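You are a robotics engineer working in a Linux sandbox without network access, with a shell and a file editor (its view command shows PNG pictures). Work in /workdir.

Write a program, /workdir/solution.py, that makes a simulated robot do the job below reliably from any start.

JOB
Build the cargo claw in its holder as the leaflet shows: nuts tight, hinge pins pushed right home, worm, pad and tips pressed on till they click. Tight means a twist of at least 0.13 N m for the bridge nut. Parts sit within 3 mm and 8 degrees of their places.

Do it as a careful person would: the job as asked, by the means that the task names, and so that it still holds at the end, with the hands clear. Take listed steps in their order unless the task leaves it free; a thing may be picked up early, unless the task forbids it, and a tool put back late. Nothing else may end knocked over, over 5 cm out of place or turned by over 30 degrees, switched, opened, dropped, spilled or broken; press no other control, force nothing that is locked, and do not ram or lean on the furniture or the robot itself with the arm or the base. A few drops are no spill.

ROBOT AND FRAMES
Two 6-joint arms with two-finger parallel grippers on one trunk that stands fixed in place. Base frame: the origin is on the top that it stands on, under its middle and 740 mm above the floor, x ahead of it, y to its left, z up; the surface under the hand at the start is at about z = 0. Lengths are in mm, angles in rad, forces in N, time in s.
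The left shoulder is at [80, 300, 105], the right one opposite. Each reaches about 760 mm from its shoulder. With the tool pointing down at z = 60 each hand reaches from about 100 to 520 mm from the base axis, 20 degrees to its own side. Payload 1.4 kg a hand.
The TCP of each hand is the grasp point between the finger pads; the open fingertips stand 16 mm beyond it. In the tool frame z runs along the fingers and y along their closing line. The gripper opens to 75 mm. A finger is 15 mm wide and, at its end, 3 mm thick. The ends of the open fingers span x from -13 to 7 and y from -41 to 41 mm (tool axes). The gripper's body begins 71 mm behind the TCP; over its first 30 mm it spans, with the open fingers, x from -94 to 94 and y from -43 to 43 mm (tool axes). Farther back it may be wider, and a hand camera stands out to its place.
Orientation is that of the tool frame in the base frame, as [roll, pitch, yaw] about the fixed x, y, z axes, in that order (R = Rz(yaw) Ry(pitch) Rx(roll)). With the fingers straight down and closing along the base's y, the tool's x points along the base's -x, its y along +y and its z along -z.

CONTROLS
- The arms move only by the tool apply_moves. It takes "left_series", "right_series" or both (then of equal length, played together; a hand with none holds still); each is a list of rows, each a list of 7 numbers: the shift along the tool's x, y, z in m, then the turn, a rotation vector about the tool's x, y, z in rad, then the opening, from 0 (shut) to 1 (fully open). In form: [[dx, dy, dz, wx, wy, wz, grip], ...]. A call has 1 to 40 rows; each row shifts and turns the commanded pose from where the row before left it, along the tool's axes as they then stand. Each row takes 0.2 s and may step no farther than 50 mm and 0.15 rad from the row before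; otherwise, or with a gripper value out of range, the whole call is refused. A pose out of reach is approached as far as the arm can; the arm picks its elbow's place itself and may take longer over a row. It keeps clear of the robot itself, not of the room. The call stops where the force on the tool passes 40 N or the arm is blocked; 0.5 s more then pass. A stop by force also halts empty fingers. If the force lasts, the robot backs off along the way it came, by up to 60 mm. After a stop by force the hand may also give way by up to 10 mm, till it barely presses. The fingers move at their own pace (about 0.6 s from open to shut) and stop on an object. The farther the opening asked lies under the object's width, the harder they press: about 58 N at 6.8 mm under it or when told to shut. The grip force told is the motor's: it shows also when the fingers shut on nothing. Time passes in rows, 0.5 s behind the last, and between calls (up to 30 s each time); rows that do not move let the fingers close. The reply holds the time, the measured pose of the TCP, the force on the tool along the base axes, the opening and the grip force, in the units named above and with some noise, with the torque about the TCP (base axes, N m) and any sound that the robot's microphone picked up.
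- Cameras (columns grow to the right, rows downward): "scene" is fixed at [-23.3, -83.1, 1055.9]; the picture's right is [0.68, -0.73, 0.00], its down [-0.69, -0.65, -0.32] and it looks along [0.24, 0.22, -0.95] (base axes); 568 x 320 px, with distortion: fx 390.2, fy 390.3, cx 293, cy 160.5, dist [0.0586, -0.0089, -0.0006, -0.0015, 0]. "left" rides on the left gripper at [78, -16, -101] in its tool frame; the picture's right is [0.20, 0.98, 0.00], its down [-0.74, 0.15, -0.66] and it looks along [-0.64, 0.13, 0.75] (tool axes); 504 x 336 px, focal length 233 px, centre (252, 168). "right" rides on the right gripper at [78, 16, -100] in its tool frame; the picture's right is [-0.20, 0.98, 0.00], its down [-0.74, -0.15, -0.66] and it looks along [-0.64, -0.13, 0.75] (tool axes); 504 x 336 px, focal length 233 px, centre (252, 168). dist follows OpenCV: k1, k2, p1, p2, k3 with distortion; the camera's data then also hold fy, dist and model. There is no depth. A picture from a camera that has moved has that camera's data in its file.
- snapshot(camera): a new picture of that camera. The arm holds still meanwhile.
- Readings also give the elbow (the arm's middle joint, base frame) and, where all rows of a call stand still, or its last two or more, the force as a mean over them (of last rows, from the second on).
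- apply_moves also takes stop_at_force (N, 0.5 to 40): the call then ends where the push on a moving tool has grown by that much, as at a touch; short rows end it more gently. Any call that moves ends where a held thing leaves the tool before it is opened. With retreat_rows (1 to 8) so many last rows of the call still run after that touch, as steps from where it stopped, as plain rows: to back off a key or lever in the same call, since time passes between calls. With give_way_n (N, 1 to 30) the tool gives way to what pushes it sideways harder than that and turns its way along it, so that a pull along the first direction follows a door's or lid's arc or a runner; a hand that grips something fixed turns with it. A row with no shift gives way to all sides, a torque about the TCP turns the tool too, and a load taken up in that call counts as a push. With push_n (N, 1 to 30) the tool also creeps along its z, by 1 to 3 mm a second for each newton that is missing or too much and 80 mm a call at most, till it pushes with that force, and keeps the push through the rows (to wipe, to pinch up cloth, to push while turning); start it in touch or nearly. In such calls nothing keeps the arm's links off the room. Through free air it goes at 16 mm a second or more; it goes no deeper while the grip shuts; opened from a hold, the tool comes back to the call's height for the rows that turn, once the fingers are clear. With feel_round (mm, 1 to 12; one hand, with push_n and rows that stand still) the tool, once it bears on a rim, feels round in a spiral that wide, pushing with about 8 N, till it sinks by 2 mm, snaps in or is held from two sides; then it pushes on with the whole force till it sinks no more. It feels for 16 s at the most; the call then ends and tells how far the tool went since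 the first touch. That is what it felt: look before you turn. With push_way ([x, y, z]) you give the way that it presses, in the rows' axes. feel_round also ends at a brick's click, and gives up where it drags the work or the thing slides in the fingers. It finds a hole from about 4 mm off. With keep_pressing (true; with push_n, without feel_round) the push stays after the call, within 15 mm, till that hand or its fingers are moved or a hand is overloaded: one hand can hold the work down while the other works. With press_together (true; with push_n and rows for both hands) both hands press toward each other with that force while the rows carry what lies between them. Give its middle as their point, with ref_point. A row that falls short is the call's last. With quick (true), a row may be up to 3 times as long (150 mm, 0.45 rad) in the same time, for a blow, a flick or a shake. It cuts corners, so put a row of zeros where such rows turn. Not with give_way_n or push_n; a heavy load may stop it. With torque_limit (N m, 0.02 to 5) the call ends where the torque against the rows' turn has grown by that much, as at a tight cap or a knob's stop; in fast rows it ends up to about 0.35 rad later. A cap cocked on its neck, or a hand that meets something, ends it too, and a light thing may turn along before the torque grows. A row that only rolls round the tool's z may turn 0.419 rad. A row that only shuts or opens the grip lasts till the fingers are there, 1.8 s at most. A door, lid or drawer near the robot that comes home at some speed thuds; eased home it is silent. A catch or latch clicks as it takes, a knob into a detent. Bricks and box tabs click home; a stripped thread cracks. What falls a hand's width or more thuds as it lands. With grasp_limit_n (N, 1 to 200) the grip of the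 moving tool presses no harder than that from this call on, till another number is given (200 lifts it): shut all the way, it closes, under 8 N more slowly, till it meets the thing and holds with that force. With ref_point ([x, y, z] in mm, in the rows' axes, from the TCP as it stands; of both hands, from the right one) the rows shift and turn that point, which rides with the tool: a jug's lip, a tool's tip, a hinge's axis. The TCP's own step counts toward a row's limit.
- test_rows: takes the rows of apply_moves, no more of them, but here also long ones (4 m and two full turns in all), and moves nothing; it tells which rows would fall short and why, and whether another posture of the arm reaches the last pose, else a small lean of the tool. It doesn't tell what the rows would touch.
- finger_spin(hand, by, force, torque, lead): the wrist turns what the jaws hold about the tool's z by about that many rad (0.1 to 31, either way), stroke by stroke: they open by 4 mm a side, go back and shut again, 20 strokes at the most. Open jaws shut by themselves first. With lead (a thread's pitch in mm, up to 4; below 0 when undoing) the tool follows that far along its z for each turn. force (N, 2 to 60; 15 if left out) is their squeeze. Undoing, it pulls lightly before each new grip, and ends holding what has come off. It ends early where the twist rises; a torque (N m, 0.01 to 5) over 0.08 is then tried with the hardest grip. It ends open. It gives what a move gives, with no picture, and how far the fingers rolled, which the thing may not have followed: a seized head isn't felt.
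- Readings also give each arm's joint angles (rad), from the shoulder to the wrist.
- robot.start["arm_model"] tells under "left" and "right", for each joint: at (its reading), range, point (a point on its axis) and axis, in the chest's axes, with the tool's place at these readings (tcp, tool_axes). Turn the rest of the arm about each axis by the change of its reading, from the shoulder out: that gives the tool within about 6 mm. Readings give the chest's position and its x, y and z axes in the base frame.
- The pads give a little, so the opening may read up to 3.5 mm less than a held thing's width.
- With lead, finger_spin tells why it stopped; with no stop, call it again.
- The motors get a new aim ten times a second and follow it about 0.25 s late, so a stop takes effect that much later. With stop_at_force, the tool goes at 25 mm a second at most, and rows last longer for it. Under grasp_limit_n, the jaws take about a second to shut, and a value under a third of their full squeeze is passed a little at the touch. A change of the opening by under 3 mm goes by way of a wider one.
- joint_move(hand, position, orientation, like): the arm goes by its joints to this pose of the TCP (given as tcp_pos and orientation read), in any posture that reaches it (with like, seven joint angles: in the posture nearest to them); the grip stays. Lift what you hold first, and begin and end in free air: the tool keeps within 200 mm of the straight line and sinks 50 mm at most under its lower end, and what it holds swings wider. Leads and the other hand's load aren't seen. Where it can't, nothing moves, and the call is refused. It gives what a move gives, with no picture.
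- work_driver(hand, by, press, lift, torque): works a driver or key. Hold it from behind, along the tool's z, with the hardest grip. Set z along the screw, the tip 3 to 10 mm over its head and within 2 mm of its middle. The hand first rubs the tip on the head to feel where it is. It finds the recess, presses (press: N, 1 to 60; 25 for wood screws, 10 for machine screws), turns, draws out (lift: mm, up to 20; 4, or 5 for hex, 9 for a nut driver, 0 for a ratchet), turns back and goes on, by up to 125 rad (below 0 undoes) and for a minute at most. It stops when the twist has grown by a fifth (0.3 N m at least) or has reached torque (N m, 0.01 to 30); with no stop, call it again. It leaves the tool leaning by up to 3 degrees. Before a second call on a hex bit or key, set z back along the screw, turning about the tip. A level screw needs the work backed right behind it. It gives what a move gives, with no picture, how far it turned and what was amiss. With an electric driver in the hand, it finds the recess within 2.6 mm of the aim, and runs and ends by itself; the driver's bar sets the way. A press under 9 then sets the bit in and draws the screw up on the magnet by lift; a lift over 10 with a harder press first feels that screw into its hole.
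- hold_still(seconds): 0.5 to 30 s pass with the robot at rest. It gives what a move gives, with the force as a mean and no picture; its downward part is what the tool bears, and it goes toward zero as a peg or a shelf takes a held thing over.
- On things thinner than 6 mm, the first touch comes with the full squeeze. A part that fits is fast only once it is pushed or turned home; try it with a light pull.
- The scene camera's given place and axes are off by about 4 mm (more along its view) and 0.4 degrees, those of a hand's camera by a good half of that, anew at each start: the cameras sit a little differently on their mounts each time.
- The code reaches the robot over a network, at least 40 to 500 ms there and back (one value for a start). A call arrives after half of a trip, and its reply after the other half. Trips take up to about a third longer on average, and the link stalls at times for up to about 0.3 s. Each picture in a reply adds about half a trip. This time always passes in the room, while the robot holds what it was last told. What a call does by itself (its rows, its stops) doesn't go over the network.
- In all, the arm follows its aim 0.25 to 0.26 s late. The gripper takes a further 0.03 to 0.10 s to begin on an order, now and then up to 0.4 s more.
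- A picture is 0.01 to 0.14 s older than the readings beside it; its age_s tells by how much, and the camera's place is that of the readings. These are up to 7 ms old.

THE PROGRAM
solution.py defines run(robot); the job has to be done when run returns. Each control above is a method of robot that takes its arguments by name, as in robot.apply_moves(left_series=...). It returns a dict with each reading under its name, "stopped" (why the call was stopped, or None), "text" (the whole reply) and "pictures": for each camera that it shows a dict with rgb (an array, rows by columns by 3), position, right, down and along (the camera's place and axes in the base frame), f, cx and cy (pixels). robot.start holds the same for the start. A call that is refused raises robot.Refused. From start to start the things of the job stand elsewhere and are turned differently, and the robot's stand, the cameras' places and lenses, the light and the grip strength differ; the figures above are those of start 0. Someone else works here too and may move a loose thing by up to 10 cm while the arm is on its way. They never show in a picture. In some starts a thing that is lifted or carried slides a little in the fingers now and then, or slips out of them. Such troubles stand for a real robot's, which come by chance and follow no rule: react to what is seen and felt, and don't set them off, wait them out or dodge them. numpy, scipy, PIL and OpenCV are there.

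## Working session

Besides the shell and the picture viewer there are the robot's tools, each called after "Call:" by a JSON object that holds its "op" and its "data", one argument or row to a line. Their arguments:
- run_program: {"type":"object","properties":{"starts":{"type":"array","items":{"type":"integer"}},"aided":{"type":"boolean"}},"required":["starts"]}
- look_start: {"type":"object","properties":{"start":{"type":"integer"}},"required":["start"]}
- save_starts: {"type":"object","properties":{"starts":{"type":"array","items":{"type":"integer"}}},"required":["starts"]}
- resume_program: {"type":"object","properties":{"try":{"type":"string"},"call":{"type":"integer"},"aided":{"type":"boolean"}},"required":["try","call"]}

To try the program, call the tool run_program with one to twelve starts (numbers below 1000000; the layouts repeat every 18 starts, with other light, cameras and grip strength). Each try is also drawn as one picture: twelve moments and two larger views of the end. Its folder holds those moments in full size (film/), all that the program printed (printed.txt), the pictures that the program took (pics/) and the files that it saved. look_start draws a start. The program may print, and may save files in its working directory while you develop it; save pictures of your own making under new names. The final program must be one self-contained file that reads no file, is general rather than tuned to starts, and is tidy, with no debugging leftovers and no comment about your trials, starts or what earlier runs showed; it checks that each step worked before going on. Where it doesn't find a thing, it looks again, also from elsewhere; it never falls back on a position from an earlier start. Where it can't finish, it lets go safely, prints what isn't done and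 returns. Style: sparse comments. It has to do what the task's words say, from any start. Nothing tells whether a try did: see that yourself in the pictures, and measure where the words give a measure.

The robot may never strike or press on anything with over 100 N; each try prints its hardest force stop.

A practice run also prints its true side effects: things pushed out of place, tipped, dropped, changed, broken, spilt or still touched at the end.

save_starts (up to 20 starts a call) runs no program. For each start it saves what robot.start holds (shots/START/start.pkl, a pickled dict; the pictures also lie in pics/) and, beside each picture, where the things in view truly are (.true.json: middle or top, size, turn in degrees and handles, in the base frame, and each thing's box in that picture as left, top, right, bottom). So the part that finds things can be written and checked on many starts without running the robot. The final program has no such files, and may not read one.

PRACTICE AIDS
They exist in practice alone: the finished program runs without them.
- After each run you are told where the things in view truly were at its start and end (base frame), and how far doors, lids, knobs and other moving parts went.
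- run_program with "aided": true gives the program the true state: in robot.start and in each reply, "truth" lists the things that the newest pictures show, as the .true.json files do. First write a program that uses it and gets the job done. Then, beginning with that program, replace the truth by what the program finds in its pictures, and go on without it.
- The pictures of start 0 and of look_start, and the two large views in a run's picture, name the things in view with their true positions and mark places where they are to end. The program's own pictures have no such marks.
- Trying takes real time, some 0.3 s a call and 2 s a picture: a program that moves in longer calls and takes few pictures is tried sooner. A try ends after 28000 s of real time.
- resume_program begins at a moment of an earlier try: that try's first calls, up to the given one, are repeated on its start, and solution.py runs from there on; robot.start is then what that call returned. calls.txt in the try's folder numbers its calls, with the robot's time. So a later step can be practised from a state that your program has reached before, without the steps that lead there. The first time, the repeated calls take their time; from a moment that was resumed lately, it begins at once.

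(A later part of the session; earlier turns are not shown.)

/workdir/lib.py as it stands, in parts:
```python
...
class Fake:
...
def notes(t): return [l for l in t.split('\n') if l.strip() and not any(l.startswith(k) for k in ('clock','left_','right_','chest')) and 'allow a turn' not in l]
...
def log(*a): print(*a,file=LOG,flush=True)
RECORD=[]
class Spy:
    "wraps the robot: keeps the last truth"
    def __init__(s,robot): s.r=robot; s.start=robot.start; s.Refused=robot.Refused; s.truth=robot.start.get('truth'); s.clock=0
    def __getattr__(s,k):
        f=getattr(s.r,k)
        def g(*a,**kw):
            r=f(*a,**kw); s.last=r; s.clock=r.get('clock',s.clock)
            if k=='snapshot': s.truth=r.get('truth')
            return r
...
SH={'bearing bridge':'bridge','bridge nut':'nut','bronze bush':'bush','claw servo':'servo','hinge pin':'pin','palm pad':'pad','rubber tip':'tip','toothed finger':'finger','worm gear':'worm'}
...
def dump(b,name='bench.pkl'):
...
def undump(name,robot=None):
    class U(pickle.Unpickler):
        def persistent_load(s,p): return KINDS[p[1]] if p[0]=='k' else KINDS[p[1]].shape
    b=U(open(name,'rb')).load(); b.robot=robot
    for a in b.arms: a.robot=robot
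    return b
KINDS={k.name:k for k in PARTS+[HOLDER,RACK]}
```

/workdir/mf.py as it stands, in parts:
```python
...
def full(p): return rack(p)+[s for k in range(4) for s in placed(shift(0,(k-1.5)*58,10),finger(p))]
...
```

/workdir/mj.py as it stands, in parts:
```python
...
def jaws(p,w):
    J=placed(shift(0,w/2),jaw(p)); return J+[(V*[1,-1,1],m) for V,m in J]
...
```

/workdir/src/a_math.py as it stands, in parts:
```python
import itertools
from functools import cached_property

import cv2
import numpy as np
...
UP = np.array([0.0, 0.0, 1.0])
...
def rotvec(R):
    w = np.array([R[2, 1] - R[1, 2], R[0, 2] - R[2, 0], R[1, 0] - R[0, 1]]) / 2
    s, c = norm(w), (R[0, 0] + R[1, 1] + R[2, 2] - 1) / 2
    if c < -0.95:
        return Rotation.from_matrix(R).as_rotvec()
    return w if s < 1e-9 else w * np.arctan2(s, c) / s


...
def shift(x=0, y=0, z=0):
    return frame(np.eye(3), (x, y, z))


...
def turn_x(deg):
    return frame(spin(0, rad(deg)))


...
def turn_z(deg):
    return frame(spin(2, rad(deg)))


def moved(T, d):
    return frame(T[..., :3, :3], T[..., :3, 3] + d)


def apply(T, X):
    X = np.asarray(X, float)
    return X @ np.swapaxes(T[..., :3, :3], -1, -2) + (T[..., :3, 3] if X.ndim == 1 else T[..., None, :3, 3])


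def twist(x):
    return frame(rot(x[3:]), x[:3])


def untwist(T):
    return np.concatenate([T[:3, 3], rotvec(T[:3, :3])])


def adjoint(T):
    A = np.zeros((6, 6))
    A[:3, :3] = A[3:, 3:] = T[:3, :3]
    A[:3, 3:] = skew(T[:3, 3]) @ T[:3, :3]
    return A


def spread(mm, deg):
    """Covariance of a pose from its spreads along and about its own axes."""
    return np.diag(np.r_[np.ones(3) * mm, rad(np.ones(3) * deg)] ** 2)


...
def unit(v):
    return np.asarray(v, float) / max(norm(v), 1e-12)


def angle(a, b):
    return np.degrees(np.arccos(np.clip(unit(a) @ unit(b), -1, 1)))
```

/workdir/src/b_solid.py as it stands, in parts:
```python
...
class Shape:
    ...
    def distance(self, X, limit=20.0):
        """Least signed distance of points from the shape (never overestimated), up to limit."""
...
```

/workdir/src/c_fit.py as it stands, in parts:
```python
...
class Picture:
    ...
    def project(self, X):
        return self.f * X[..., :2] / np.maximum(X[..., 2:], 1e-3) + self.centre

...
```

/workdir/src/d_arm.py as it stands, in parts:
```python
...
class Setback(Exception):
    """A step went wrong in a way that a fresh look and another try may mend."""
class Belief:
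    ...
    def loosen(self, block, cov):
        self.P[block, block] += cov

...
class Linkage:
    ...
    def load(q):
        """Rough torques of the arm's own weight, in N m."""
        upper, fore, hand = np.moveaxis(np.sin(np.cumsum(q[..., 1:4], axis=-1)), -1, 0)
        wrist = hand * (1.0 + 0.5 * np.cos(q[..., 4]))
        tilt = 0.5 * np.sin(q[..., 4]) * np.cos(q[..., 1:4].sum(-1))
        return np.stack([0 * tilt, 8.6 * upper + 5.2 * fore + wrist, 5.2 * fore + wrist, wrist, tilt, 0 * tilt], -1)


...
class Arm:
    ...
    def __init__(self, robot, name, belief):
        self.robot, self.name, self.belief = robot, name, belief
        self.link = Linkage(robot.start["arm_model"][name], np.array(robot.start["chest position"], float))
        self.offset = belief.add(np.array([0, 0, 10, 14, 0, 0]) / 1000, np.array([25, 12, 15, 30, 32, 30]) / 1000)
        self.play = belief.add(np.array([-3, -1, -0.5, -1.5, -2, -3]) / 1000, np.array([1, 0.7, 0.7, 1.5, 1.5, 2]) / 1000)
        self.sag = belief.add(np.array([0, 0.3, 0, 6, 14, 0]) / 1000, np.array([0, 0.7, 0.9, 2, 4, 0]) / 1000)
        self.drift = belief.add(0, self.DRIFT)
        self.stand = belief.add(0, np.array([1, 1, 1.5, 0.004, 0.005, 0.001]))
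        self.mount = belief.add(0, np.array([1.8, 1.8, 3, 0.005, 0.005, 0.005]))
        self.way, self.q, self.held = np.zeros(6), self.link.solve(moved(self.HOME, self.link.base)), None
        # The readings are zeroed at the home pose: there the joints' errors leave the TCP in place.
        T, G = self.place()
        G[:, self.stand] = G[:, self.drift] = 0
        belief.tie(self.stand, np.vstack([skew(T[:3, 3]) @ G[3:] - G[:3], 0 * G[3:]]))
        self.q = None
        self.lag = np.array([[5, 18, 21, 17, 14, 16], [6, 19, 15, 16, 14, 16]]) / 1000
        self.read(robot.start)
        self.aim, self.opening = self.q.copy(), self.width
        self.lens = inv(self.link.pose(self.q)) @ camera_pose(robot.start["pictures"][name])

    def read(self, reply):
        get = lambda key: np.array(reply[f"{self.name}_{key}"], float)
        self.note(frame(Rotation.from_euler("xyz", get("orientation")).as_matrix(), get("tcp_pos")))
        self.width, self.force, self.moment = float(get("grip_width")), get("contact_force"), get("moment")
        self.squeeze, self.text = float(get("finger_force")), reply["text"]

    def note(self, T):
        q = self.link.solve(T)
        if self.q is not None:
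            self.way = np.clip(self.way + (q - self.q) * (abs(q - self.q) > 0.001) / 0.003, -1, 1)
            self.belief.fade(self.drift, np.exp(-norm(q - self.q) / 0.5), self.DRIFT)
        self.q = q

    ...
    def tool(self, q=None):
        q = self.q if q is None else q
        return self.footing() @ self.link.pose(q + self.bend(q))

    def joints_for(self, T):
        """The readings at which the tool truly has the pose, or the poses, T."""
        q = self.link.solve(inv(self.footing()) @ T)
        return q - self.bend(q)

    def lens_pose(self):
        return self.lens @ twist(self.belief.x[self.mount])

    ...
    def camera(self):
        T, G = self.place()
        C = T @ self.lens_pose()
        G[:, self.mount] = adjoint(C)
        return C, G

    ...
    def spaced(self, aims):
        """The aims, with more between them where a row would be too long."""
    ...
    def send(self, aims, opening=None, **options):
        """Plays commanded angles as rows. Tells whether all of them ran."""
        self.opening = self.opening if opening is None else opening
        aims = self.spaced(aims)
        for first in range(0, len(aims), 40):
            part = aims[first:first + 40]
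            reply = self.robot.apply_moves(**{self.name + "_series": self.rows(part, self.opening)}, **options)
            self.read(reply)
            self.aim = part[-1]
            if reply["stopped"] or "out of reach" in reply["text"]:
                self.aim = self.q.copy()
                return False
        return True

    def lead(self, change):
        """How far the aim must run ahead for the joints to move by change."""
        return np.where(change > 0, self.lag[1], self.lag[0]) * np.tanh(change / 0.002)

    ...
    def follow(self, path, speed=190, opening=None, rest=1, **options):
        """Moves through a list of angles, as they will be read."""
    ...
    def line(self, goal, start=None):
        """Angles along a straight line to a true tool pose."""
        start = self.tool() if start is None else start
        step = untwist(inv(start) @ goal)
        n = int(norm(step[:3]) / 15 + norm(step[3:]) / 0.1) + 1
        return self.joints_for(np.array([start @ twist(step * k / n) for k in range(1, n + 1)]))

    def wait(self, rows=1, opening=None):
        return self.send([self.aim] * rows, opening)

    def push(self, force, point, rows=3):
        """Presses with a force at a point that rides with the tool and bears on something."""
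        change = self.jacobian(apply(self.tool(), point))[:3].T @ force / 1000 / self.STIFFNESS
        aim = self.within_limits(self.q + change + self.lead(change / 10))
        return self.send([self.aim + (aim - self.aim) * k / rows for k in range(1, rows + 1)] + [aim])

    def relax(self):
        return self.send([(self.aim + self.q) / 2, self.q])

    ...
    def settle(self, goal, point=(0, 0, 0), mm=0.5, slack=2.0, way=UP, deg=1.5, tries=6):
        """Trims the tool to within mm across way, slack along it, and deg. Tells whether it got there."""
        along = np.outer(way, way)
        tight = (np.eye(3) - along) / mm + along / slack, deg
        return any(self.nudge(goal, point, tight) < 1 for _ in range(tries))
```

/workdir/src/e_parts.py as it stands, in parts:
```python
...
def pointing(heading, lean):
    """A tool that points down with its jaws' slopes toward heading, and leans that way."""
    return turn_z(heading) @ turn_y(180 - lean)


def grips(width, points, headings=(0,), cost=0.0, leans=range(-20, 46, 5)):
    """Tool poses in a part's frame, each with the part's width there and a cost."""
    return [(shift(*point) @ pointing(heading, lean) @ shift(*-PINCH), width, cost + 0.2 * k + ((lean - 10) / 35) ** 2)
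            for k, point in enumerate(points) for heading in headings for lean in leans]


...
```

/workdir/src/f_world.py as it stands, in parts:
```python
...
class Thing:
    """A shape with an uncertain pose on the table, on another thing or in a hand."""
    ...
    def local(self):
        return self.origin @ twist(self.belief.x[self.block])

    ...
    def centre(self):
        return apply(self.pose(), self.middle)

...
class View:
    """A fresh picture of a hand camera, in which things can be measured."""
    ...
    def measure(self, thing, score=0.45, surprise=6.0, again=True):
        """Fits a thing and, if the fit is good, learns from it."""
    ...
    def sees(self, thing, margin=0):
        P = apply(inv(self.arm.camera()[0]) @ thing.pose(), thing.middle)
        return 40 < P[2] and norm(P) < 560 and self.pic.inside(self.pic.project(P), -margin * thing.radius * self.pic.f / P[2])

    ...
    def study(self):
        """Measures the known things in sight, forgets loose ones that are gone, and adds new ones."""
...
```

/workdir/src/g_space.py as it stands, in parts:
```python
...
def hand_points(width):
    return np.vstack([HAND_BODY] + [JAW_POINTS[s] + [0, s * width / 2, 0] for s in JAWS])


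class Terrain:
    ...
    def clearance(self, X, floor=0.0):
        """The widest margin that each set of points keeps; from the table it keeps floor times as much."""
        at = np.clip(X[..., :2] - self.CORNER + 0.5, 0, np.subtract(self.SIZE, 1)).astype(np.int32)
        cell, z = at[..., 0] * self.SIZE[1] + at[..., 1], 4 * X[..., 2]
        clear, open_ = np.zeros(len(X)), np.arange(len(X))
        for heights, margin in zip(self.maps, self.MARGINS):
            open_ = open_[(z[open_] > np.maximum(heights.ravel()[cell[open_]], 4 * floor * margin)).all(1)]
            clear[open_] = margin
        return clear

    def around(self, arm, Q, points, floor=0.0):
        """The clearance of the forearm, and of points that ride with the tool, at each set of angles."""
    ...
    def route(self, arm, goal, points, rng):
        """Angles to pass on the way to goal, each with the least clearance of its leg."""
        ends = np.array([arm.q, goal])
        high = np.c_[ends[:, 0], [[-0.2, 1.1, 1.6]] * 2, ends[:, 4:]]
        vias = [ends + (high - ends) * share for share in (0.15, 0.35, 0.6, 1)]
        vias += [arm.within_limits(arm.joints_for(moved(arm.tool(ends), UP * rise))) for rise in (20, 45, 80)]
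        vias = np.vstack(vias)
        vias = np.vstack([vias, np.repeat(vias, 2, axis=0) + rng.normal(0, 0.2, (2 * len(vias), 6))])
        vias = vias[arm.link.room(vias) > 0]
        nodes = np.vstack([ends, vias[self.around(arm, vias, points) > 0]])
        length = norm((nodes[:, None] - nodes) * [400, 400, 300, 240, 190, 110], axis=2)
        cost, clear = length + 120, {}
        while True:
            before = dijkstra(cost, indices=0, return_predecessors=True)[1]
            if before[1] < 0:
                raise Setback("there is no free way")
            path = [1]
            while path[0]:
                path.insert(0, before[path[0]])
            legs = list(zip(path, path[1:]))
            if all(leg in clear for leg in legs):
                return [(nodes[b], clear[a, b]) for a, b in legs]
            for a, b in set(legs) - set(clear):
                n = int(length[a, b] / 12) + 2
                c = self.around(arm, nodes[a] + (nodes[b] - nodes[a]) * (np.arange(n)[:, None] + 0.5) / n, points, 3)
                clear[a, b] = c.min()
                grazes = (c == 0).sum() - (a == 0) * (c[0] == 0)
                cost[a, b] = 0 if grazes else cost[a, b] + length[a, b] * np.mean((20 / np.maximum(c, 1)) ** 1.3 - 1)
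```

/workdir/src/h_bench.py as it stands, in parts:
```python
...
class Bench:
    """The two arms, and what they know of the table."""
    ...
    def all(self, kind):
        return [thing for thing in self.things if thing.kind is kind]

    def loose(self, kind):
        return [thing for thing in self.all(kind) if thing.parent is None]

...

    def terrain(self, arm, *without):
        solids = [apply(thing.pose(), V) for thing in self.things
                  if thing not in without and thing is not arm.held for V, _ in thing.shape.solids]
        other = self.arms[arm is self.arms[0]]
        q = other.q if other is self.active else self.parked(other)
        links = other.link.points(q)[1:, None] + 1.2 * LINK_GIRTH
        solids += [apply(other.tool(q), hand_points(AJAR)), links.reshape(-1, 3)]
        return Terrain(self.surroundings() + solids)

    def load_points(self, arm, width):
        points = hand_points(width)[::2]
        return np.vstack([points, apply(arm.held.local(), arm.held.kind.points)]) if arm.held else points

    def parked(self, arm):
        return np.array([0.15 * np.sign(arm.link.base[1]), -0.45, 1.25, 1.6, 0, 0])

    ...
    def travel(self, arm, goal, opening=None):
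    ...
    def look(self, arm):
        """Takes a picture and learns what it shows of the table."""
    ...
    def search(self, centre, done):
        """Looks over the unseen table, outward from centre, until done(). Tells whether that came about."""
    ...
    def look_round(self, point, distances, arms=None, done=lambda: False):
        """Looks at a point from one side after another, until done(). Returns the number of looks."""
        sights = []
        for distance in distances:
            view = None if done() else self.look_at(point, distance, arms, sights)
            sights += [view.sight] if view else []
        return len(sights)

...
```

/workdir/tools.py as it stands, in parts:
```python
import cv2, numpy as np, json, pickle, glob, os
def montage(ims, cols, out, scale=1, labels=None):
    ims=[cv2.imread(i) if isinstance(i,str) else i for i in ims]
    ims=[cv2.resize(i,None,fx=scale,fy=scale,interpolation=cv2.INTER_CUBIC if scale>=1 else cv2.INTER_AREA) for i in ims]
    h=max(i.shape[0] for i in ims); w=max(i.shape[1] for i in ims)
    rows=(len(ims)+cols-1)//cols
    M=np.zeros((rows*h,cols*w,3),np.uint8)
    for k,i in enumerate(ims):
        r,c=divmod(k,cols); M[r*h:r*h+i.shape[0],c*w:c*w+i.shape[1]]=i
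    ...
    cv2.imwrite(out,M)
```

```bash
cd /workdir && python - <<'E'
p='src/g_space.py'; s=open(p).read()
s=s.replace("4 * floor * margin)","4 * max(1.5, floor * margin))")
s=s.replace('''                if all(leg''','''                if all(leg''')
old=s[s.index("                clear[a, b] = c.min()"):]
s=s.replace(old,'''                clear[a, b] = c.min()
                # Only the first steps may graze something, if the arm already stands that close.
                excused = min(np.argmax(np.r_[c, 1] > 0), 4) * (a == 0)
                risk = length[a, b] * np.mean((20 / np.maximum(c, 1)) ** 1.3 - 1) + 3000 * excused
                cost[a, b] = 0 if (c == 0).sum() > excused else cost[a, b] + risk
''')
open(p,'w').write(s)
p='src/h_bench.py'; s=open(p).read()
s=s.replace('''    def terrain(self, arm, *without):
        solids = [apply(thing.pose(), V) for thing in self.things
                  if thing not in without and thing is not arm.held for V, _ in thing.shape.solids]
''','''    def terrain(self, arm, without=None, ghosts=()):
        """What an arm must keep clear of, less one thing and with some (kind, pose) that are not there yet."""
        items = [(thing.kind, thing.pose()) for thing in self.things if thing not in (without, arm.held)]
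        solids = [apply(T, V) for kind, T in [*items, *ghosts] for V, _ in kind.shape.solids]
''')
open(p,'w').write(s)
p='src/d_arm.py'; s=open(p).read()
s=s.replace('''            self.read(reply)
            self.aim = part[-1]
''','''            self.read(reply)
            self.clicks += "click" in reply["text"]
            if notes(reply["text"]): log("    NOTE", self.name, notes(reply["text"]))  #dev
            self.aim = part[-1]
''')
s=s.replace("self.aim, self.opening = self.q.copy(), self.width","self.aim, self.opening, self.clicks = self.q.copy(), self.width, 0")
s=s.replace('''    def lead(self, change):''','''    def admits(self, q):
        """Whether the robot's own guard lets the arm come down to these angles."""
        above = np.r_[q[0], -0.2, 1.1, 1.6, q[4:]]
        rows = self.rows([*np.linspace(self.aim, above, 7)[1:], *np.linspace(above, q, 7)[1:]], self.opening)
        short = re.search(r"fall short: row ([\\d, ]+)", self.robot.test_rows(**{self.name + "_series": rows})["text"])
        return not short or str(len(rows)) not in re.findall(r"\\d+", short[1])

    def lead(self, change):''')
open(p,'w').write(s)
p='src/a_math.py'; s=open(p).read()
s=s.replace("import itertools\n","import itertools\nimport re\nfrom collections import namedtuple\n")
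open(p,'w').write(s)
E
cat > src/i_plan.py <<'E'
# ---------------------------------------------------------------- choosing grips

Stance = namedtuple("Stance", "cost turn out")
Move = namedtuple("Move", "cost arm part seat hold width out")
WIDE, LOOSE, HOVER = 14, 7, 10


class Seat:
    """A place for a part: its pose on a parent, and how far its nose goes in on the way there."""

    def __init__(self, kind, parent, T, entry, clicks=False, way=-UP, nose=(0, 0, 0), turns=None):
        self.kind, self.parent, self.T, self.entry, self.clicks = kind, parent, T, entry, clicks
        self.axis, self.nose, self.part = np.array(way, float), np.array(nose, float), None
        self.turns = kind.turns if turns is None else turns

    def pose(self):
        return self.parent.pose() @ self.T if self.parent else self.T

    def way(self):
        return self.pose()[:3, :3] @ self.axis


class Planner(Bench):
    """Chooses arms, grips and the order of like parts."""

    def ease(self, arm, terrain, poses, points):
        """A cost for each tool pose that grows near the joints' ends and near obstacles."""
        Q = arm.joints_for(poses)
        room, cost = arm.link.room(Q), np.full(len(Q), np.inf)
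        ok = room > 0.035
        clear = terrain.around(arm, Q[ok], points)
        cost[ok] = np.where(clear > 0, 0.12 / room[ok] + 3.5 / np.maximum(clear, 1) + 0.5 * Q[ok, 4] ** 2, np.inf)
        return cost

    def stances(self, arm, terrain, kind, W, turns, grips, opening, lift):
        """For each grip, the best way to stand at a part at W, to move it by lift, and to leave it."""
        poses = (W @ turns @ grips[:, None]).reshape(-1, 4, 4)
        points, body = hand_points(opening)[::2], apply(W, kind.shape.V)
        cost = self.ease(arm, terrain, poses, points)
        for share in (1, 0.5):
            ok = np.isfinite(cost)
            cost[ok] = np.maximum(cost[ok], 0.6 * self.ease(arm, terrain, moved(poses[ok], share * lift), points))
        leaving, outs = np.full(len(poses), np.inf), np.zeros((len(poses), 3))
        for slant in (0, 0.5, 1, 2):
            ok = np.flatnonzero(np.isfinite(cost) & (leaving > 0.4 + slant / 2))
            ways = (1 - slant) * UP - slant * poses[ok, :3, 2]
            ways /= norm(ways, axis=1)[:, None]
            tip = np.einsum("nij,nj->ni", apply(poses[ok], points), ways).min(1)
            out = ways * ((ways @ body.T).max(1) - tip + 9)[:, None]
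            effort = np.max([self.ease(arm, terrain, moved(poses[ok], share * out), points) for share in (0.3, 0.65, 1)], 0)
            effort = 0.3 * effort + slant / 2 + norm(out, axis=1) / 200
            better = effort < leaving[ok]
            leaving[ok[better]], outs[ok[better]] = effort[better], out[better]
        near = norm(apply(poses, HAND_BODY[::8])[..., :2] - arm.link.base[:2], axis=2).min(1)
        cost += leaving + np.clip((130 - near) / 30, 0, 3)
        for name, T in self.barred:
            if name == arm.name:
                cost[(abs(poses - T)[:, :3] < [0.2, 0.2, 0.2, 12]).all((1, 2))] = np.inf
        cost, outs = cost.reshape(len(grips), -1), outs.reshape(len(grips), -1, 3)
        return [Stance(cost[g, k], turns[k], outs[g, k]) for g, k in enumerate(cost.argmin(1))]

    def lift(self, part):
        return UP * (HOVER + 22 if part.kind is FINGER else 22)

    def moves(self, parts, seats, ghosts=()):
        """The best move of each part to each seat."""
        kind = seats[0].kind
        best, width = {}, kind.widths.max()
        for arm in self.hands:
            picks = [self.stances(arm, self.terrain(arm, part), kind, part.pose(), kind.turns, kind.grips, width + WIDE,
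                                  self.lift(part)) for part in parts]
            for seat in seats:
                terrain = self.terrain(arm, None, [(kind, other.pose()) for other in ghosts if other is not seat])
                puts = self.stances(arm, terrain, kind, seat.pose(), seat.turns, kind.grips, width + LOOSE,
                                    -seat.way() * (seat.entry + HOVER))
                for part, pick in zip(parts, picks):
                    total = kind.costs + [a.cost + 1.5 * b.cost for a, b in zip(pick, puts)] + 0.3 * (arm is not self.active)
                    g = total.argmin()
                    move = Move(total[g], arm, part, seat, pick[g].turn @ kind.grips[g], kind.widths[g], pick[g].out)
                    best[part, seat] = min(best.get((part, seat), move), move, key=lambda move: move.cost)
        return best

    def next_pair(self, parts, seats):
        """Shares out the parts among the seats; returns the pair that would be hardest to do last."""
        cost = {pair: min(move.cost, 40) for pair, move in self.moves(parts, seats, seats).items()}
        shares = [list(zip(chosen, order)) for chosen in itertools.combinations(parts, min(len(parts), len(seats)))
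                  for order in itertools.permutations(seats, len(chosen))]
        log("  costs", np.array([[cost[p, s] for s in seats] for p in parts]).round(1).tolist())  #dev
        return max(min(shares, key=lambda pairs: sum(cost[pair] ** 2 for pair in pairs)), key=cost.get)

    def allowed(self, move):
        T = move.part.pose() @ move.hold
        if move.arm.admits(move.arm.joints_for(T)):
            return True
        self.barred.append((move.arm.name, T))
        return False
E
cat > src/j_hand.py <<'E'
# ---------------------------------------------------------------- picking and placing

class Handler(Planner):
    """Takes parts up and brings them into their seats."""

    def go(self, arm, goal, speed, rest=1, opening=None):
        """Moves along a straight line."""
        path = arm.line(goal)
        if arm.link.room(path).min() < -0.03 or not arm.follow(path, speed, opening, rest):
            raise Setback("the hand did not get through")

    def unsettle(self, part, mm, deg):
        """Allows for the part having slid between the jaws."""
        A = adjoint(inv(part.local()) @ shift(*PINCH))
        cov = A @ spread([mm, 0.15 * mm, mm], [0.4 * deg, deg, 0.4 * deg]) @ A.T
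        if part.kind.round:
            cov[5] = cov[:, 5] = 0
        self.belief.loosen(part.block, cov)

    def check_grip(self, arm):
        if arm.held and arm.width < arm.held.width - 5:
            part, arm.held = arm.held, None
            self.things.remove(part)
            self.lost = part.centre()
            raise Setback(f"the {part.kind.name} slipped out")

    def sight(self, arm, seat=None):
        """Measures the held part, and what its seat belongs to."""
        self.check_grip(arm)
        view, part = View(arm, self.things), arm.held
        self.unsettle(part, 0.15, 0.3)
        fit = view.measure(part, surprise=3.5)
        for mm, deg in ((2, 5), (5, 12)):
            if not fit.good:
                self.unsettle(part, mm, deg)
                fit = view.measure(part)
        fits = [(part, fit)]  #dev
        for thing in [self.holder] + [t for t in self.things if isinstance(t.parent, Thing)] if seat else []:
            if view.sees(thing, 1):
                fits.append((thing, view.measure(thing, surprise=4.5)))
        show(view, fits)  #dev
        if not fit.good:
            raise Setback(f"the {part.kind.name} cannot be made out in the hand")
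        return view

    def pick(self, move):
        arm, part = move.arm, move.part
        goal, opening = lambda: part.pose() @ move.hold, move.width + WIDE
        planned = part.centre()
        self.travel(arm, arm.joints_for(moved(goal(), move.out)), opening)
        arm.wait(1, opening)
        view = self.look(arm)
        if part in self.things and not view.measure(part).good:
            self.things.remove(part)
            view.study()
        if part not in self.things or norm(part.centre() - planned) > 8:
            self.lost = planned
            raise Setback(f"the {part.kind.name} is not where it was")
        if norm((arm.tool() - moved(goal(), move.out))[:2, 3]) > 3:
            self.go(arm, moved(goal(), move.out), 60, 0)
        self.go(arm, moved(goal(), 2 * unit(move.out)), 50, 2)
        for _ in range(3):
            view = View(arm, self.things)
            fit = view.measure(part)
            show(view, [(part, fit)])  #dev
            if not fit.good:
                self.go(arm, moved(arm.tool(), move.out), 60)
                raise Setback(f"the {part.kind.name} was lost from sight")
            before = arm.q
            if arm.settle(goal(), PINCH, 1.0, 1.0, deg=2.0, tries=3) and before is arm.q:
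                break
        log("  at grip", untwist(inv(goal() @ shift(*PINCH)) @ arm.tool() @ shift(*PINCH)) * [1, 1, 1, 57, 57, 57])  #dev
        hold = part.pose() @ move.hold
        error = untwist(inv(arm.tool() @ shift(*PINCH)) @ hold @ shift(*PINCH)) * [1, 0, 1, 0, 1, 0]
        lift = self.lift(part)
        arm.wait(2, 0)
        log("  closed", arm.width, arm.squeeze, arm.force)  #dev
        if not -5 < arm.width - move.width < 2:
            arm.wait(2, opening)
            self.go(arm, moved(arm.tool(), move.out), 60)
            raise Setback(f"the jaws missed the {part.kind.name}")
        part.put(arm, shift(*PINCH) @ twist(error) @ shift(*-PINCH) @ inv(move.hold), 1e-8 * np.eye(6))
        part.width, arm.held = arm.width, part
        self.unsettle(part, 1.0, 1.5)
        self.sight(arm)
        self.go(arm, moved(arm.tool(), lift), 45, 2)
        self.sight(arm)

    def target(self, part, seat, turn, back):
        """The tool's pose that has the held part so far back from its seat."""
        return moved(seat.pose() @ turn, -back * seat.way()) @ inv(part.local())

    def offset(self, part, seat):
        """How far the part's nose has yet to go, and how far it is off the line."""
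        d = apply(seat.pose(), seat.nose) - apply(part.pose(), seat.nose)
        return d @ seat.way(), (d @ seat.way()) * seat.way() - d

    def carry(self, arm, seat):
        """Brings the held part before its seat. Returns the stance for it."""
        part, terrain = arm.held, self.terrain(arm)
        stance, = self.stances(arm, terrain, part.kind, seat.pose(), seat.turns, inv(part.local())[None], part.width + LOOSE,
                               -seat.way() * (seat.entry + HOVER))
        if np.isinf(stance.cost):
            raise Setback(f"the {part.kind.name} cannot be seated as it is held")
        backs = seat.entry + HOVER + np.arange(0, 50, 5)
        Q = arm.joints_for(np.array([self.target(part, seat, stance.turn, back) for back in backs]))
        Q = Q[np.cumprod(arm.link.room(Q) > 0.03) > 0]
        clear = terrain.around(arm, Q, self.load_points(arm, arm.width))
        k = np.argmax(np.minimum(clear, 10) * np.cumprod(clear > 0))
        log("  carry", "%.1f" % stance.cost, Q[k], clear, stance.out)  #dev
        self.travel(arm, Q[k])
        arm.wait()
        self.sight(arm, seat)
        if norm(self.offset(part, seat)[1]) > 2.5:
            self.go(arm, self.target(part, seat, stance.turn, backs[k]), 40, 0)
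        return stance

    def align(self, arm, seat, turn, back, bias):
        part = arm.held
        self.go(arm, moved(self.target(part, seat, turn, back + 1), bias), 35, 2)
        for _ in range(4):
            self.sight(arm, seat)
            before, goal = arm.q, moved(self.target(part, seat, turn, back), bias)
            log("  align", self.offset(part, seat), np.degrees(rotvec(goal[:3, :3] @ arm.tool()[:3, :3].T)))  #dev
            if arm.settle(goal, apply(part.local(), seat.nose), 0.45, 1.5, seat.way(), 1.5, 4) and before is arm.q:
                break

    def shove(self, arm, seat, newtons):
        """Presses the held part along its way. Returns how far it has yet to go."""
        part = arm.held
        arm.push(newtons * seat.way(), apply(part.local(), seat.nose))
        self.check_grip(arm)
        log("  shove", newtons, self.offset(part, seat), arm.force, arm.clicks)  #dev
        return self.offset(part, seat)[0]

    def enter(self, arm, seat, turn):
        """Gets the held part's nose into its seat."""
        part, depth = arm.held, min(5, seat.entry)
        blind = seat.pose()[:3, 3] - arm.camera()[0][:3, 3]
        blind = unit(blind - seat.way() * (blind @ seat.way()))
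        across = np.cross(blind, seat.way())
        for along, aside in ((0, 0), (0, 0), (1, 0), (-1, 0), (0, 1), (0, -1), (2, 0), (-2, 0)):
            self.align(arm, seat, turn, seat.entry + 2.5, along * blind + aside * across)
            left, off = self.offset(part, seat)
            log("  aligned", left, off, "blind %.2f" % (off @ blind), arm.force)  #dev
            self.go(arm, moved(arm.tool(), seat.way() * (left - seat.entry + depth)), 15, 2)
            left = self.offset(part, seat)[0]
            log("  went", self.offset(part, seat), arm.force)  #dev
            if left > seat.entry - 3.2:
                left = self.shove(arm, seat, 5)
            self.sight(arm, seat)
            left, off = self.offset(part, seat)
            log("  in?", left, off, "blind %.2f" % (off @ blind))  #dev
            if left < seat.entry - 2.2 and norm(off) < 2:
                return
            arm.relax()
            self.go(arm, moved(arm.tool(), -seat.way() * 6), 30, 0)
        raise Setback(f"the {part.kind.name} does not go in")

    def drive(self, arm, seat):
        """Takes an entered part all the way home."""
        part, clicks = arm.held, arm.clicks
        while (left := self.offset(part, seat)[0]) > 3:
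            self.go(arm, moved(arm.tool(), seat.way() * min(left, 7)), 25)
            log("  drive", self.offset(part, seat), arm.force)  #dev
            if left - self.offset(part, seat)[0] < 2:
                break
        for newtons in (6, 11, 17, 24, 31):
            left = self.shove(arm, seat, newtons)
            if arm.clicks > clicks if seat.clicks else left < 1:
                break
        self.unsettle(part, 0.7, 1)
        self.sight(arm, seat)
        log("  home", self.offset(part, seat))  #dev

    def release(self, arm, seat, stance):
        part = arm.held
        arm.relax()
        arm.wait(2, part.width + LOOSE + 1)
        arm.held = None
        part.put(seat.parent, seat.T @ stance.turn, spread(0.5, 1) if not part.kind.round else spread(0.5, [1, 1, 0.01]))
        seat.part = part
        self.go(arm, moved(arm.tool(), stance.out), 50, 2)
        view = View(arm, self.things)
        fits = [(self.holder, view.measure(self.holder))]
        self.belief.loosen(part.block, spread(1, [2, 2, 0.01 if part.kind.round else 2]))
        fits.append((part, view.measure(part)))
        show(view, fits)  #dev
        log("  released", part.kind.name, fits[1][1].good, self.belief.x[part.block] * [1, 1, 1, 57, 57, 57], tell(self, part))  #dev
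E
cat > src/k_job.py <<'E'
# ---------------------------------------------------------------- the job

class Job(Handler):
    def __init__(self, robot):
        super().__init__(robot)
        self.barred, self.lost = [], None

    def find(self, kind):
        if self.lost is not None:
            self.look_round(self.lost * [1, 1, 0], (280, 330), done=lambda: len(self.all(kind)) >= kind.count)
        for _ in range(2):
            if not self.search(self.holder.centre() if self.lost is None else self.lost, lambda: len(self.all(kind)) >= kind.count):
                self.seen[:] = False
        self.lost = None
        if not self.loose(kind):
            raise Setback(f"no {kind.name} was found")

    def plan(self, part, seat):
        for _ in range(8):
            move = self.moves([part], [seat])[part, seat]
            if np.isinf(move.cost):
                return None
            if self.allowed(move):
                return move

    def transfer(self, move):
        arm, seat = move.arm, move.seat
        log("MOVE %.0f" % self.robot.clock, seat.kind.name, arm.name, "%.1f" % move.cost, move.part.centre().round(), "->", seat.pose()[:3, 3].round(), "lean %.0f" % angle(move.hold[:3, 2], -UP), apply(move.hold, PINCH), move.out)  #dev
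        self.pick(move)
        stance = self.carry(arm, seat)
        if seat.kind is NUT:
            self.align(arm, seat, stance.turn, seat.entry + 2.5, np.zeros(3))
            self.go(arm, moved(arm.tool(), seat.way() * 7), 15, 2)
            self.shove(arm, seat, 3)
            self.sight(arm, seat)
            log("  nut", self.offset(arm.held, seat), arm.q)
            arm.relax()
            for k in range(3):
                r = self.robot.finger_spin(hand=arm.name, by=12, force=15, torque=0.2, lead=1.5)
                arm.read(r); arm.aim = arm.q.copy()
                log("  spin", r["clock"], r["stopped"], notes(r["text"]), self.offset(arm.held, seat), arm.q, arm.width)
                if r["stopped"]: break
        else:
            self.enter(arm, seat, stance.turn)
            self.drive(arm, seat)
        self.release(arm, seat, stance)

    def fill(self, seats):
        kind = seats[0].kind
        for _ in range(3 * len(seats) + 2):
            empty = [seat for seat in seats if not seat.part]
            if not empty:
                return [seat.part for seat in seats]
            try:
                self.find(kind)
                parts = self.loose(kind)
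                part, seat = self.next_pair(parts, empty) if len(empty) > 1 else (parts[0], empty[0])
                move = self.plan(part, seat)
                if not move:
                    raise RuntimeError("no plan")
                self.transfer(move)
                checkpoint(self)  #dev
            except Setback as setback:
                log("SETBACK", setback)  #dev
                if any(arm.held for arm in self.arms):
                    raise

    def build(self):
        holder = self.holder
        servo, = self.fill([Seat(SERVO, holder, shift(z=14.65), 20)])
        worm, = self.fill([Seat(WORM, servo, shift(z=37.5), 6.5, True)])
        self.fill([Seat(BUSH, worm, shift(z=21.1), 10.9)])
        bridge, = self.fill([Seat(BRIDGE, holder, shift(z=77), 21.65)])
        self.fill([Seat(NUT, holder, shift(x, 0, 88.3), 10.35) for x in (-STUD, STUD)])
        self.fill([Seat(PAD, bridge, shift(z=11.5), 6.5, True)])
        fingers = self.fill([Seat(FINGER, holder, clevis @ shift(HINGE[0], 0, 51.6), 22) for clevis in CLEVISES])
        rolls = np.array([turn @ turn_x(deg) for turn in PIN.turns for deg in (0, -4, 4)])
        self.fill([Seat(PIN, holder, clevis @ shift(HINGE[0], -12.9, HINGE[2]) @ turn_z(90), 22.5, False, (1, 0, 0), (22.5, 0, 0), rolls)
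                   for clevis in CLEVISES])
        self.fill([Seat(TIP, finger, shift(5, 0, 91), 10, True) for finger in fingers])
E
cat >> lib.py <<'E'
SHOWN=[0]
def show(view,fits):
    "log the fits of a view and keep a picture of them"
    SHOWN[0]+=1; n=len(RECORD)-1
    log('    #%d'%n,' '.join('%s:%.2f/%.1f%s'%(t.kind.name,f.score,f.surprise,'' if f.good else '!') for t,f in fits), (untwist(inv(shift(*PINCH))@fits[0][0].local())[:3] if isinstance(fits[0][0].parent,Arm) else ''))
    if RECORD: RECORD[-1]['fits']=[(t.kind.name,f.T,f.good,f.line.pic.project(apply(f.T,f.line.X)).astype(np.float32),getattr(f,'w',np.zeros(len(f.line))).astype(np.float32)) for t,f in fits]; RECORD[-1]['items']=[(t.kind.name,inv(view.arm.camera()[0])@t.pose()) for t in view.things]; RECORD[-1]['lens']=view.arm.lens_pose()
def tell(b,part):
    m=[t for t in getattr(b.robot,'truth',None) or [] if SH.get(t['name'])==part.kind.name and norm(t['centre']-part.centre())<25]
    return [{k:t[k] for k in ('centre','yaw','foot_top_z')} for t in m]
def checkpoint(b):
    if 'runs' in os.getcwd():
        n=b.robot.calls; dump(b,'bench%d.pkl'%n); log('CHECKPOINT',n,b.robot.clock,'cpu %.0f'%time.process_time()); pickle.dump(RECORD,open('rec.pkl','wb'))
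E
python - <<'E'
p='/workdir/lib.py'; s=open(p).read()
s=s.replace("s.clock=0\n","s.clock=0; s.calls=0\n").replace("r=f(*a,**kw); s.last=r;","r=f(*a,**kw); s.calls+=1; s.last=r;")
open(p,'w').write(s)
E
head -20 runs/010_start0/calls.txt; tail -3 runs/010_start0/calls.txt; python -c "
import json; print(json.load(open('/workdir/shots/0/pics/000_scene.true.json')) if 0 else '')"; ls shots/0 shots/0/pics; python -c "
import json,glob; print(json.load(open(glob.glob('/workdir/shots/0/pics/*right*true*')[0])))" | cut -c1-900
```

```text
1 2.7 s apply_moves
2 4.1 s apply_moves
3 5.4 s apply_moves
4 5.8 s snapshot
5 7.4 s apply_moves
6 7.7 s snapshot
7 9.3 s apply_moves
8 9.7 s snapshot
9 12.8 s apply_moves
10 14.2 s apply_moves
11 15.4 s apply_moves
12 15.7 s snapshot
13 17.4 s apply_moves
14 17.7 s snapshot
15 19.2 s apply_moves
16 19.6 s snapshot
17 23.8 s apply_moves
18 24.1 s snapshot
19 27.0 s apply_moves
20 27.4 s snapshot
62 113.6 s snapshot
63 116.5 s apply_moves
64 116.8 s snapshot

shots/0:
pics
start.pkl

shots/0/pics:
000_left.json
000_left.png
000_left.true.json
000_right.json
000_right.png
000_right.true.json
000_scene.json
000_scene.png
000_scene.true.json
{'time_s': 0.0, 'things': [{'name': 'claw servo', 'centre': [158.0, 52.0, 22.0], 'size': [55.0, 20.0, 44.0], 'yaw': -138.0, 'tilt': 0, 'foot_top_z': [0.0, 44.0]}, {'name': 'bronze bush', 'centre': [269.0, 33.0, 5.0], 'size': [16.0, 16.0, 10.0], 'yaw': -163.0, 'tilt': 0, 'foot_top_z': [0.0, 10.0]}, {'name': 'bearing bridge', 'centre': [124.0, -173.0, 9.0], 'size': [23.0, 67.0, 18.0], 'yaw': 23.0, 'tilt': 0, 'foot_top_z': [0.0, 18.0]}, {'name': 'toothed finger', 'centre': [389.0, 438.0, 61.0], 'size': [62.0, 12.0, 101.0], 'yaw': -13.0, 'tilt': 0, 'foot_top_z': [10.0, 111.0]}, {'name': 'hinge pin', 'centre': [220.0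, 476.0, 6.0], 'size': [12.0, 12.0, 47.0], 'yaw': -69.0, 'tilt': 90, 'foot_top_z': [0.0, 12.0]}, {'name': 'toothed finger', 'centre': [376.0, 381.0, 61.0], 'size': [62.0, 12.0, 101.0], 'yaw': -13.0, 'tilt': 0, 'foot_top_z': [10.0, 111.0]}, {'name': 'toothed finger', 'centre': [362
```

```bash
cd /workdir && cat > fake.py <<'E'
"offline check of planning logic: perfect arm, no pictures"
import lib
from lib import *
import traceback
class Sim:
    class Refused(Exception): pass
    def __init__(s,n): s.start=Fake(n).start; s.clock=0; s.truth=None; s.calls=0
    def test_rows(s,**k): return dict(text='every row is in reach')
def fake_send(a,aims,opening=None,**o):
    a.opening=a.opening if opening is None else opening
    aims=a.spaced(aims); a.robot.clock+=0.2*len(aims)+0.8; a.aim=aims[-1]; a.note(a.link.pose(a.aim)); a.clicks+=1
    if a.opening==0:
        p=min((t for t in B.things if t.kind in PARTS),key=lambda t:t.shape.distance(apply(inv(t.pose())@a.tool(),PINCH[None]),500)); a.width=B.mv.width-1
    else: a.width=a.opening
    return True
class F: good=True; score=1; surprise=0
class FV:
    def __init__(s,arm,things): s.arm=arm; arm.robot.clock+=0.5
    def measure(s,*a,**k): return F
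    def sees(s,*a): return True
Arm.send=fake_send; Arm.push=lambda a,f,p:a.wait(4); Arm.lead=lambda a,c:0*c
lib.View=FV; lib.show=lambda *a:None; Bench.look=lambda b,arm:FV(arm,[])
KEEP=('MOVE','SETBACK','  costs','RELAY')+tuple(sys.argv[2:])
lib.log=lambda *a:print(*a) if str(a[0]).startswith(KEEP) else None
op=Handler.pick
def pick(b,m): b.mv=m; op(b,m)
Handler.pick=pick
Sim.finger_spin=lambda s,**k:dict(clock=0,stopped='x',text='')
L=pickle.load(open('/workdir/layouts.pkl','rb'))
for n in map(int,sys.argv[1].split(',')):
    print('=====',n); t0=time.time()
    B=Job(Sim(n)); things,B.table,B.ends=L[n]; B.seen[:]=True
    for a in B.arms: a.read=lambda r:None; a.send([B.parked(a)],12)
    for k,T in things: B.things.append(Thing(B.belief,KINDS[k],T,spread(1,1)))
    B.holder,B.rack=B.all(HOLDER)[0],B.all(RACK)[0]
    try: B.build()
    except Exception: print(traceback.format_exc()[-700:])
    print('clock',B.robot.clock,'cpu',time.time()-t0)
E
cat > mklay.py <<'E'
from lib import *
L=pickle.load(open('layouts.pkl','rb')) if os.path.exists('layouts.pkl') else {}
for d in sys.argv[1:]:
    if not os.path.exists(d+'/bench.pkl'): continue
    b=undump(d+'/bench.pkl'); n=int(d.split('start')[1])%18
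    if all(len(b.all(k))==k.count for k in PARTS): L[n]=([(t.kind.name,t.pose()) for t in b.things],b.table,b.ends)
pickle.dump(L,open('layouts.pkl','wb')); print(sorted(L))
E
python mklay.py runs/010*; python fake.py 0,13
```

```text
[0, 8, 13]
===== 0
Traceback (most recent call last):
  File "/workdir/fake.py", line 36, in <module>
    try: B.build()
         ~~~~~~~^^
  File "/workdir/src/k_job.py", line 70, in build
    servo, = self.fill([Seat(SERVO, holder, shift(z=14.65), 20)])
             ~~~~~~~~~^^^^^^^^^^^^^^^^^^^^^^^^^^^^^^^^^^^^^^^^^^^
  File "/workdir/src/k_job.py", line 60, in fill
    raise RuntimeError("no plan")
RuntimeError: no plan

clock 4.0 cpu 0.2074587345123291
===== 13
Traceback (most recent call last):
  File "/workdir/fake.py", line 36, in <module>
    try: B.build()
         ~~~~~~~^^
  File "/workdir/src/k_job.py", line 70, in build
    servo, = self.fill([Seat(SERVO, holder, shift(z=14.65), 20)])
             ~~~~~~~~~^^^^^^^^^^^^^^^^^^^^^^^^^^^^^^^^^^^^^^^^^^^
  File "/workdir/src/k_job.py", line 60, in fill
    raise RuntimeError("no plan")
RuntimeError: no plan

clock 4.0 cpu 0.18538331985473633
```

```bash
cd /workdir && cat > d1.py <<'E'
import sys; sys.argv=['x','0']
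src=open('fake.py').read().replace("try: B.build()","try: pass")
exec(src)
s=Seat(SERVO,B.holder,shift(z=14.65),20); p=B.all(SERVO)[0]
for a in B.arms:
    for nm,W,t,op,lift in(('pick',p.pose(),B.terrain(a,p),34,UP*22),('put',s.pose(),B.terrain(a),27,UP*30)):
        poses=W@SERVO.grips; Q=a.joints_for(poses); ok=a.link.room(Q)>0.035
        print(a.name,nm,ok.sum(),t.around(a,Q[ok],hand_points(op)[::2]), np.isfinite([x.cost for x in B.stances(a,t,SERVO,W,SERVO.turns,SERVO.grips,op,lift)]).sum())
E
python d1.py
```

```text
===== 0
clock 4.0 cpu 0.005430936813354492
left pick 89 [ 2.5  5.  10.  10.   5.   0.   0.   0.   0.   0.   0.   0.   5.  10.  10.  20.  20.  10.   1.   0.   0.   0.   0.   5.  10.  20.  10.   1.   0.   0.   0.   0.   0.
  2.5 10.  10.  20.  20.  10.  10.   0.   2.5  0.   0.   5.  10.  10.  10.   1.   0.   0.   0.   0.   0.   0.   0.   0.   5.  10.  20.  20.  10.   5.   2.5  0.   0.
  0.   5.  10.  20.  10.   5.   0.   0.   0.   0.   0.   1.   5.  10.  20.  20.  20.  10.   5.   1.   2.5  0.   0. ] 52
left put 79 [0. 0. 0. 0. 0. 0. 0. 0. 0. 0. 0. 0. 0. 0. 0. 0. 0. 0. 0. 0. 0. 0. 0. 0. 0. 0. 0. 0. 0. 0. 0. 0. 0. 0. 0. 0. 0. 0. 0. 0. 0. 0. 0. 0. 0. 0. 0. 0. 0. 0. 0. 0. 0. 0. 0. 0.
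 0. 0. 0. 0. 0. 0. 0. 0. 0. 0. 0. 0. 0. 0. 0. 0. 0. 0. 0. 0. 0. 0. 0.] 0
right pick 52 [ 5. 10. 10.  5.  0.  0.  0.  0.  0.  0.  0.  0.  0.  5. 10. 20. 10.  1.  0.  0.  0.  0.  0.  0.  0.  0. 10. 10. 10.  1.  0.  0.  0.  0.  0.  0.  0.  0.  0.  5. 10. 20.
 10.  5.  0.  0.  0.  0.  0.  0.  0.  0.] 14
right put 26 [0. 0. 0. 0. 0. 0. 0. 0. 0. 0. 0. 0. 0. 0. 0. 0. 0. 0. 0. 0. 0. 0. 0. 0. 0. 0.] 0
```

```bash
cd /workdir && cat > d2.py <<'E'
from lib import *
res=[]
def ev(name,w,pt,h,l,gap=5):
    g=shift(*pt)@pointing(h,l)@shift(*-PINCH); X=hand_points(w+gap)
    d=[HOLDER.shape.distance(apply(shift(z=14.65+up)@g,X)) for up in (0,5,10)]
    res.append((name,pt,h,l,np.round(d,1)))
for l in range(-20,46,5):
    for h in (90,270):
        for y in (-6,0,5,10,15,20,25): ev('side',20,(0,y,35),h,l)
    for x in (-4,0,4): ev('end',40.6,(x,10.1,36.5),0,l)
    for h in range(0,360,30): ev('spline',5.6,(0,0,44),h,l)
for n in ('side','end','spline'):
    for r in sorted([r for r in res if r[0]==n],key=lambda r:-r[4][0]-r[4][1])[:9]: print(*r)
E
python d2.py
```

```text
side (0, 0, 35) 90 45 [-0.2  1.3  2.4]
side (0, 0, 35) 270 45 [-0.2  1.3  2.4]
side (0, 5, 35) 270 40 [-0.8  1.6  2.7]
side (0, -6, 35) 90 35 [-0.6  1.   2.3]
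side (0, 5, 35) 270 35 [-1.   1.1  2.4]
side (0, 10, 35) 270 30 [-0.6  0.6  2.4]
side (0, -6, 35) 90 40 [-1.5  1.1  3.2]
side (0, 15, 35) 270 20 [-0.5  0.1  1.8]
side (0, 10, 35) 270 35 [-1.6  1.2  2.3]
end (0, 10.1, 36.5) 0 25 [0.3 1.6 3.4]
end (-4, 10.1, 36.5) 0 15 [0.1 1.3 2.8]
end (-4, 10.1, 36.5) 0 20 [-0.3  1.4  2.1]
end (4, 10.1, 36.5) 0 35 [0.2 0.7 1.7]
end (4, 10.1, 36.5) 0 40 [-0.7  1.3  2.1]
end (0, 10.1, 36.5) 0 30 [0.3 0.3 3.3]
end (0, 10.1, 36.5) 0 20 [-0.9  0.   2. ]
end (-4, 10.1, 36.5) 0 25 [-1.5  0.2  1.2]
end (4, 10.1, 36.5) 0 30 [-1.  -0.3  1.1]
spline (0, 0, 44) 90 40 [ 8.1  9.2 11.4]
spline (0, 0, 44) 270 40 [ 8.1  9.2 11.4]
spline (0, 0, 44) 90 45 [ 6.5 10.1 11.8]
spline (0, 0, 44) 270 45 [ 6.5 10.1 11.8]
spline (0, 0, 44) 90 35 [ 7.1  8.7 10.6]
spline (0, 0, 44) 270 35 [ 7.1  8.7 10.6]
spline (0, 0, 44) 90 30 [ 6.6  8.3 10. ]
spline (0, 0, 44) 270 30 [ 6.6  8.3 10. ]
spline (0, 0, 44) 0 25 [6.8 7.6 8.7]
```

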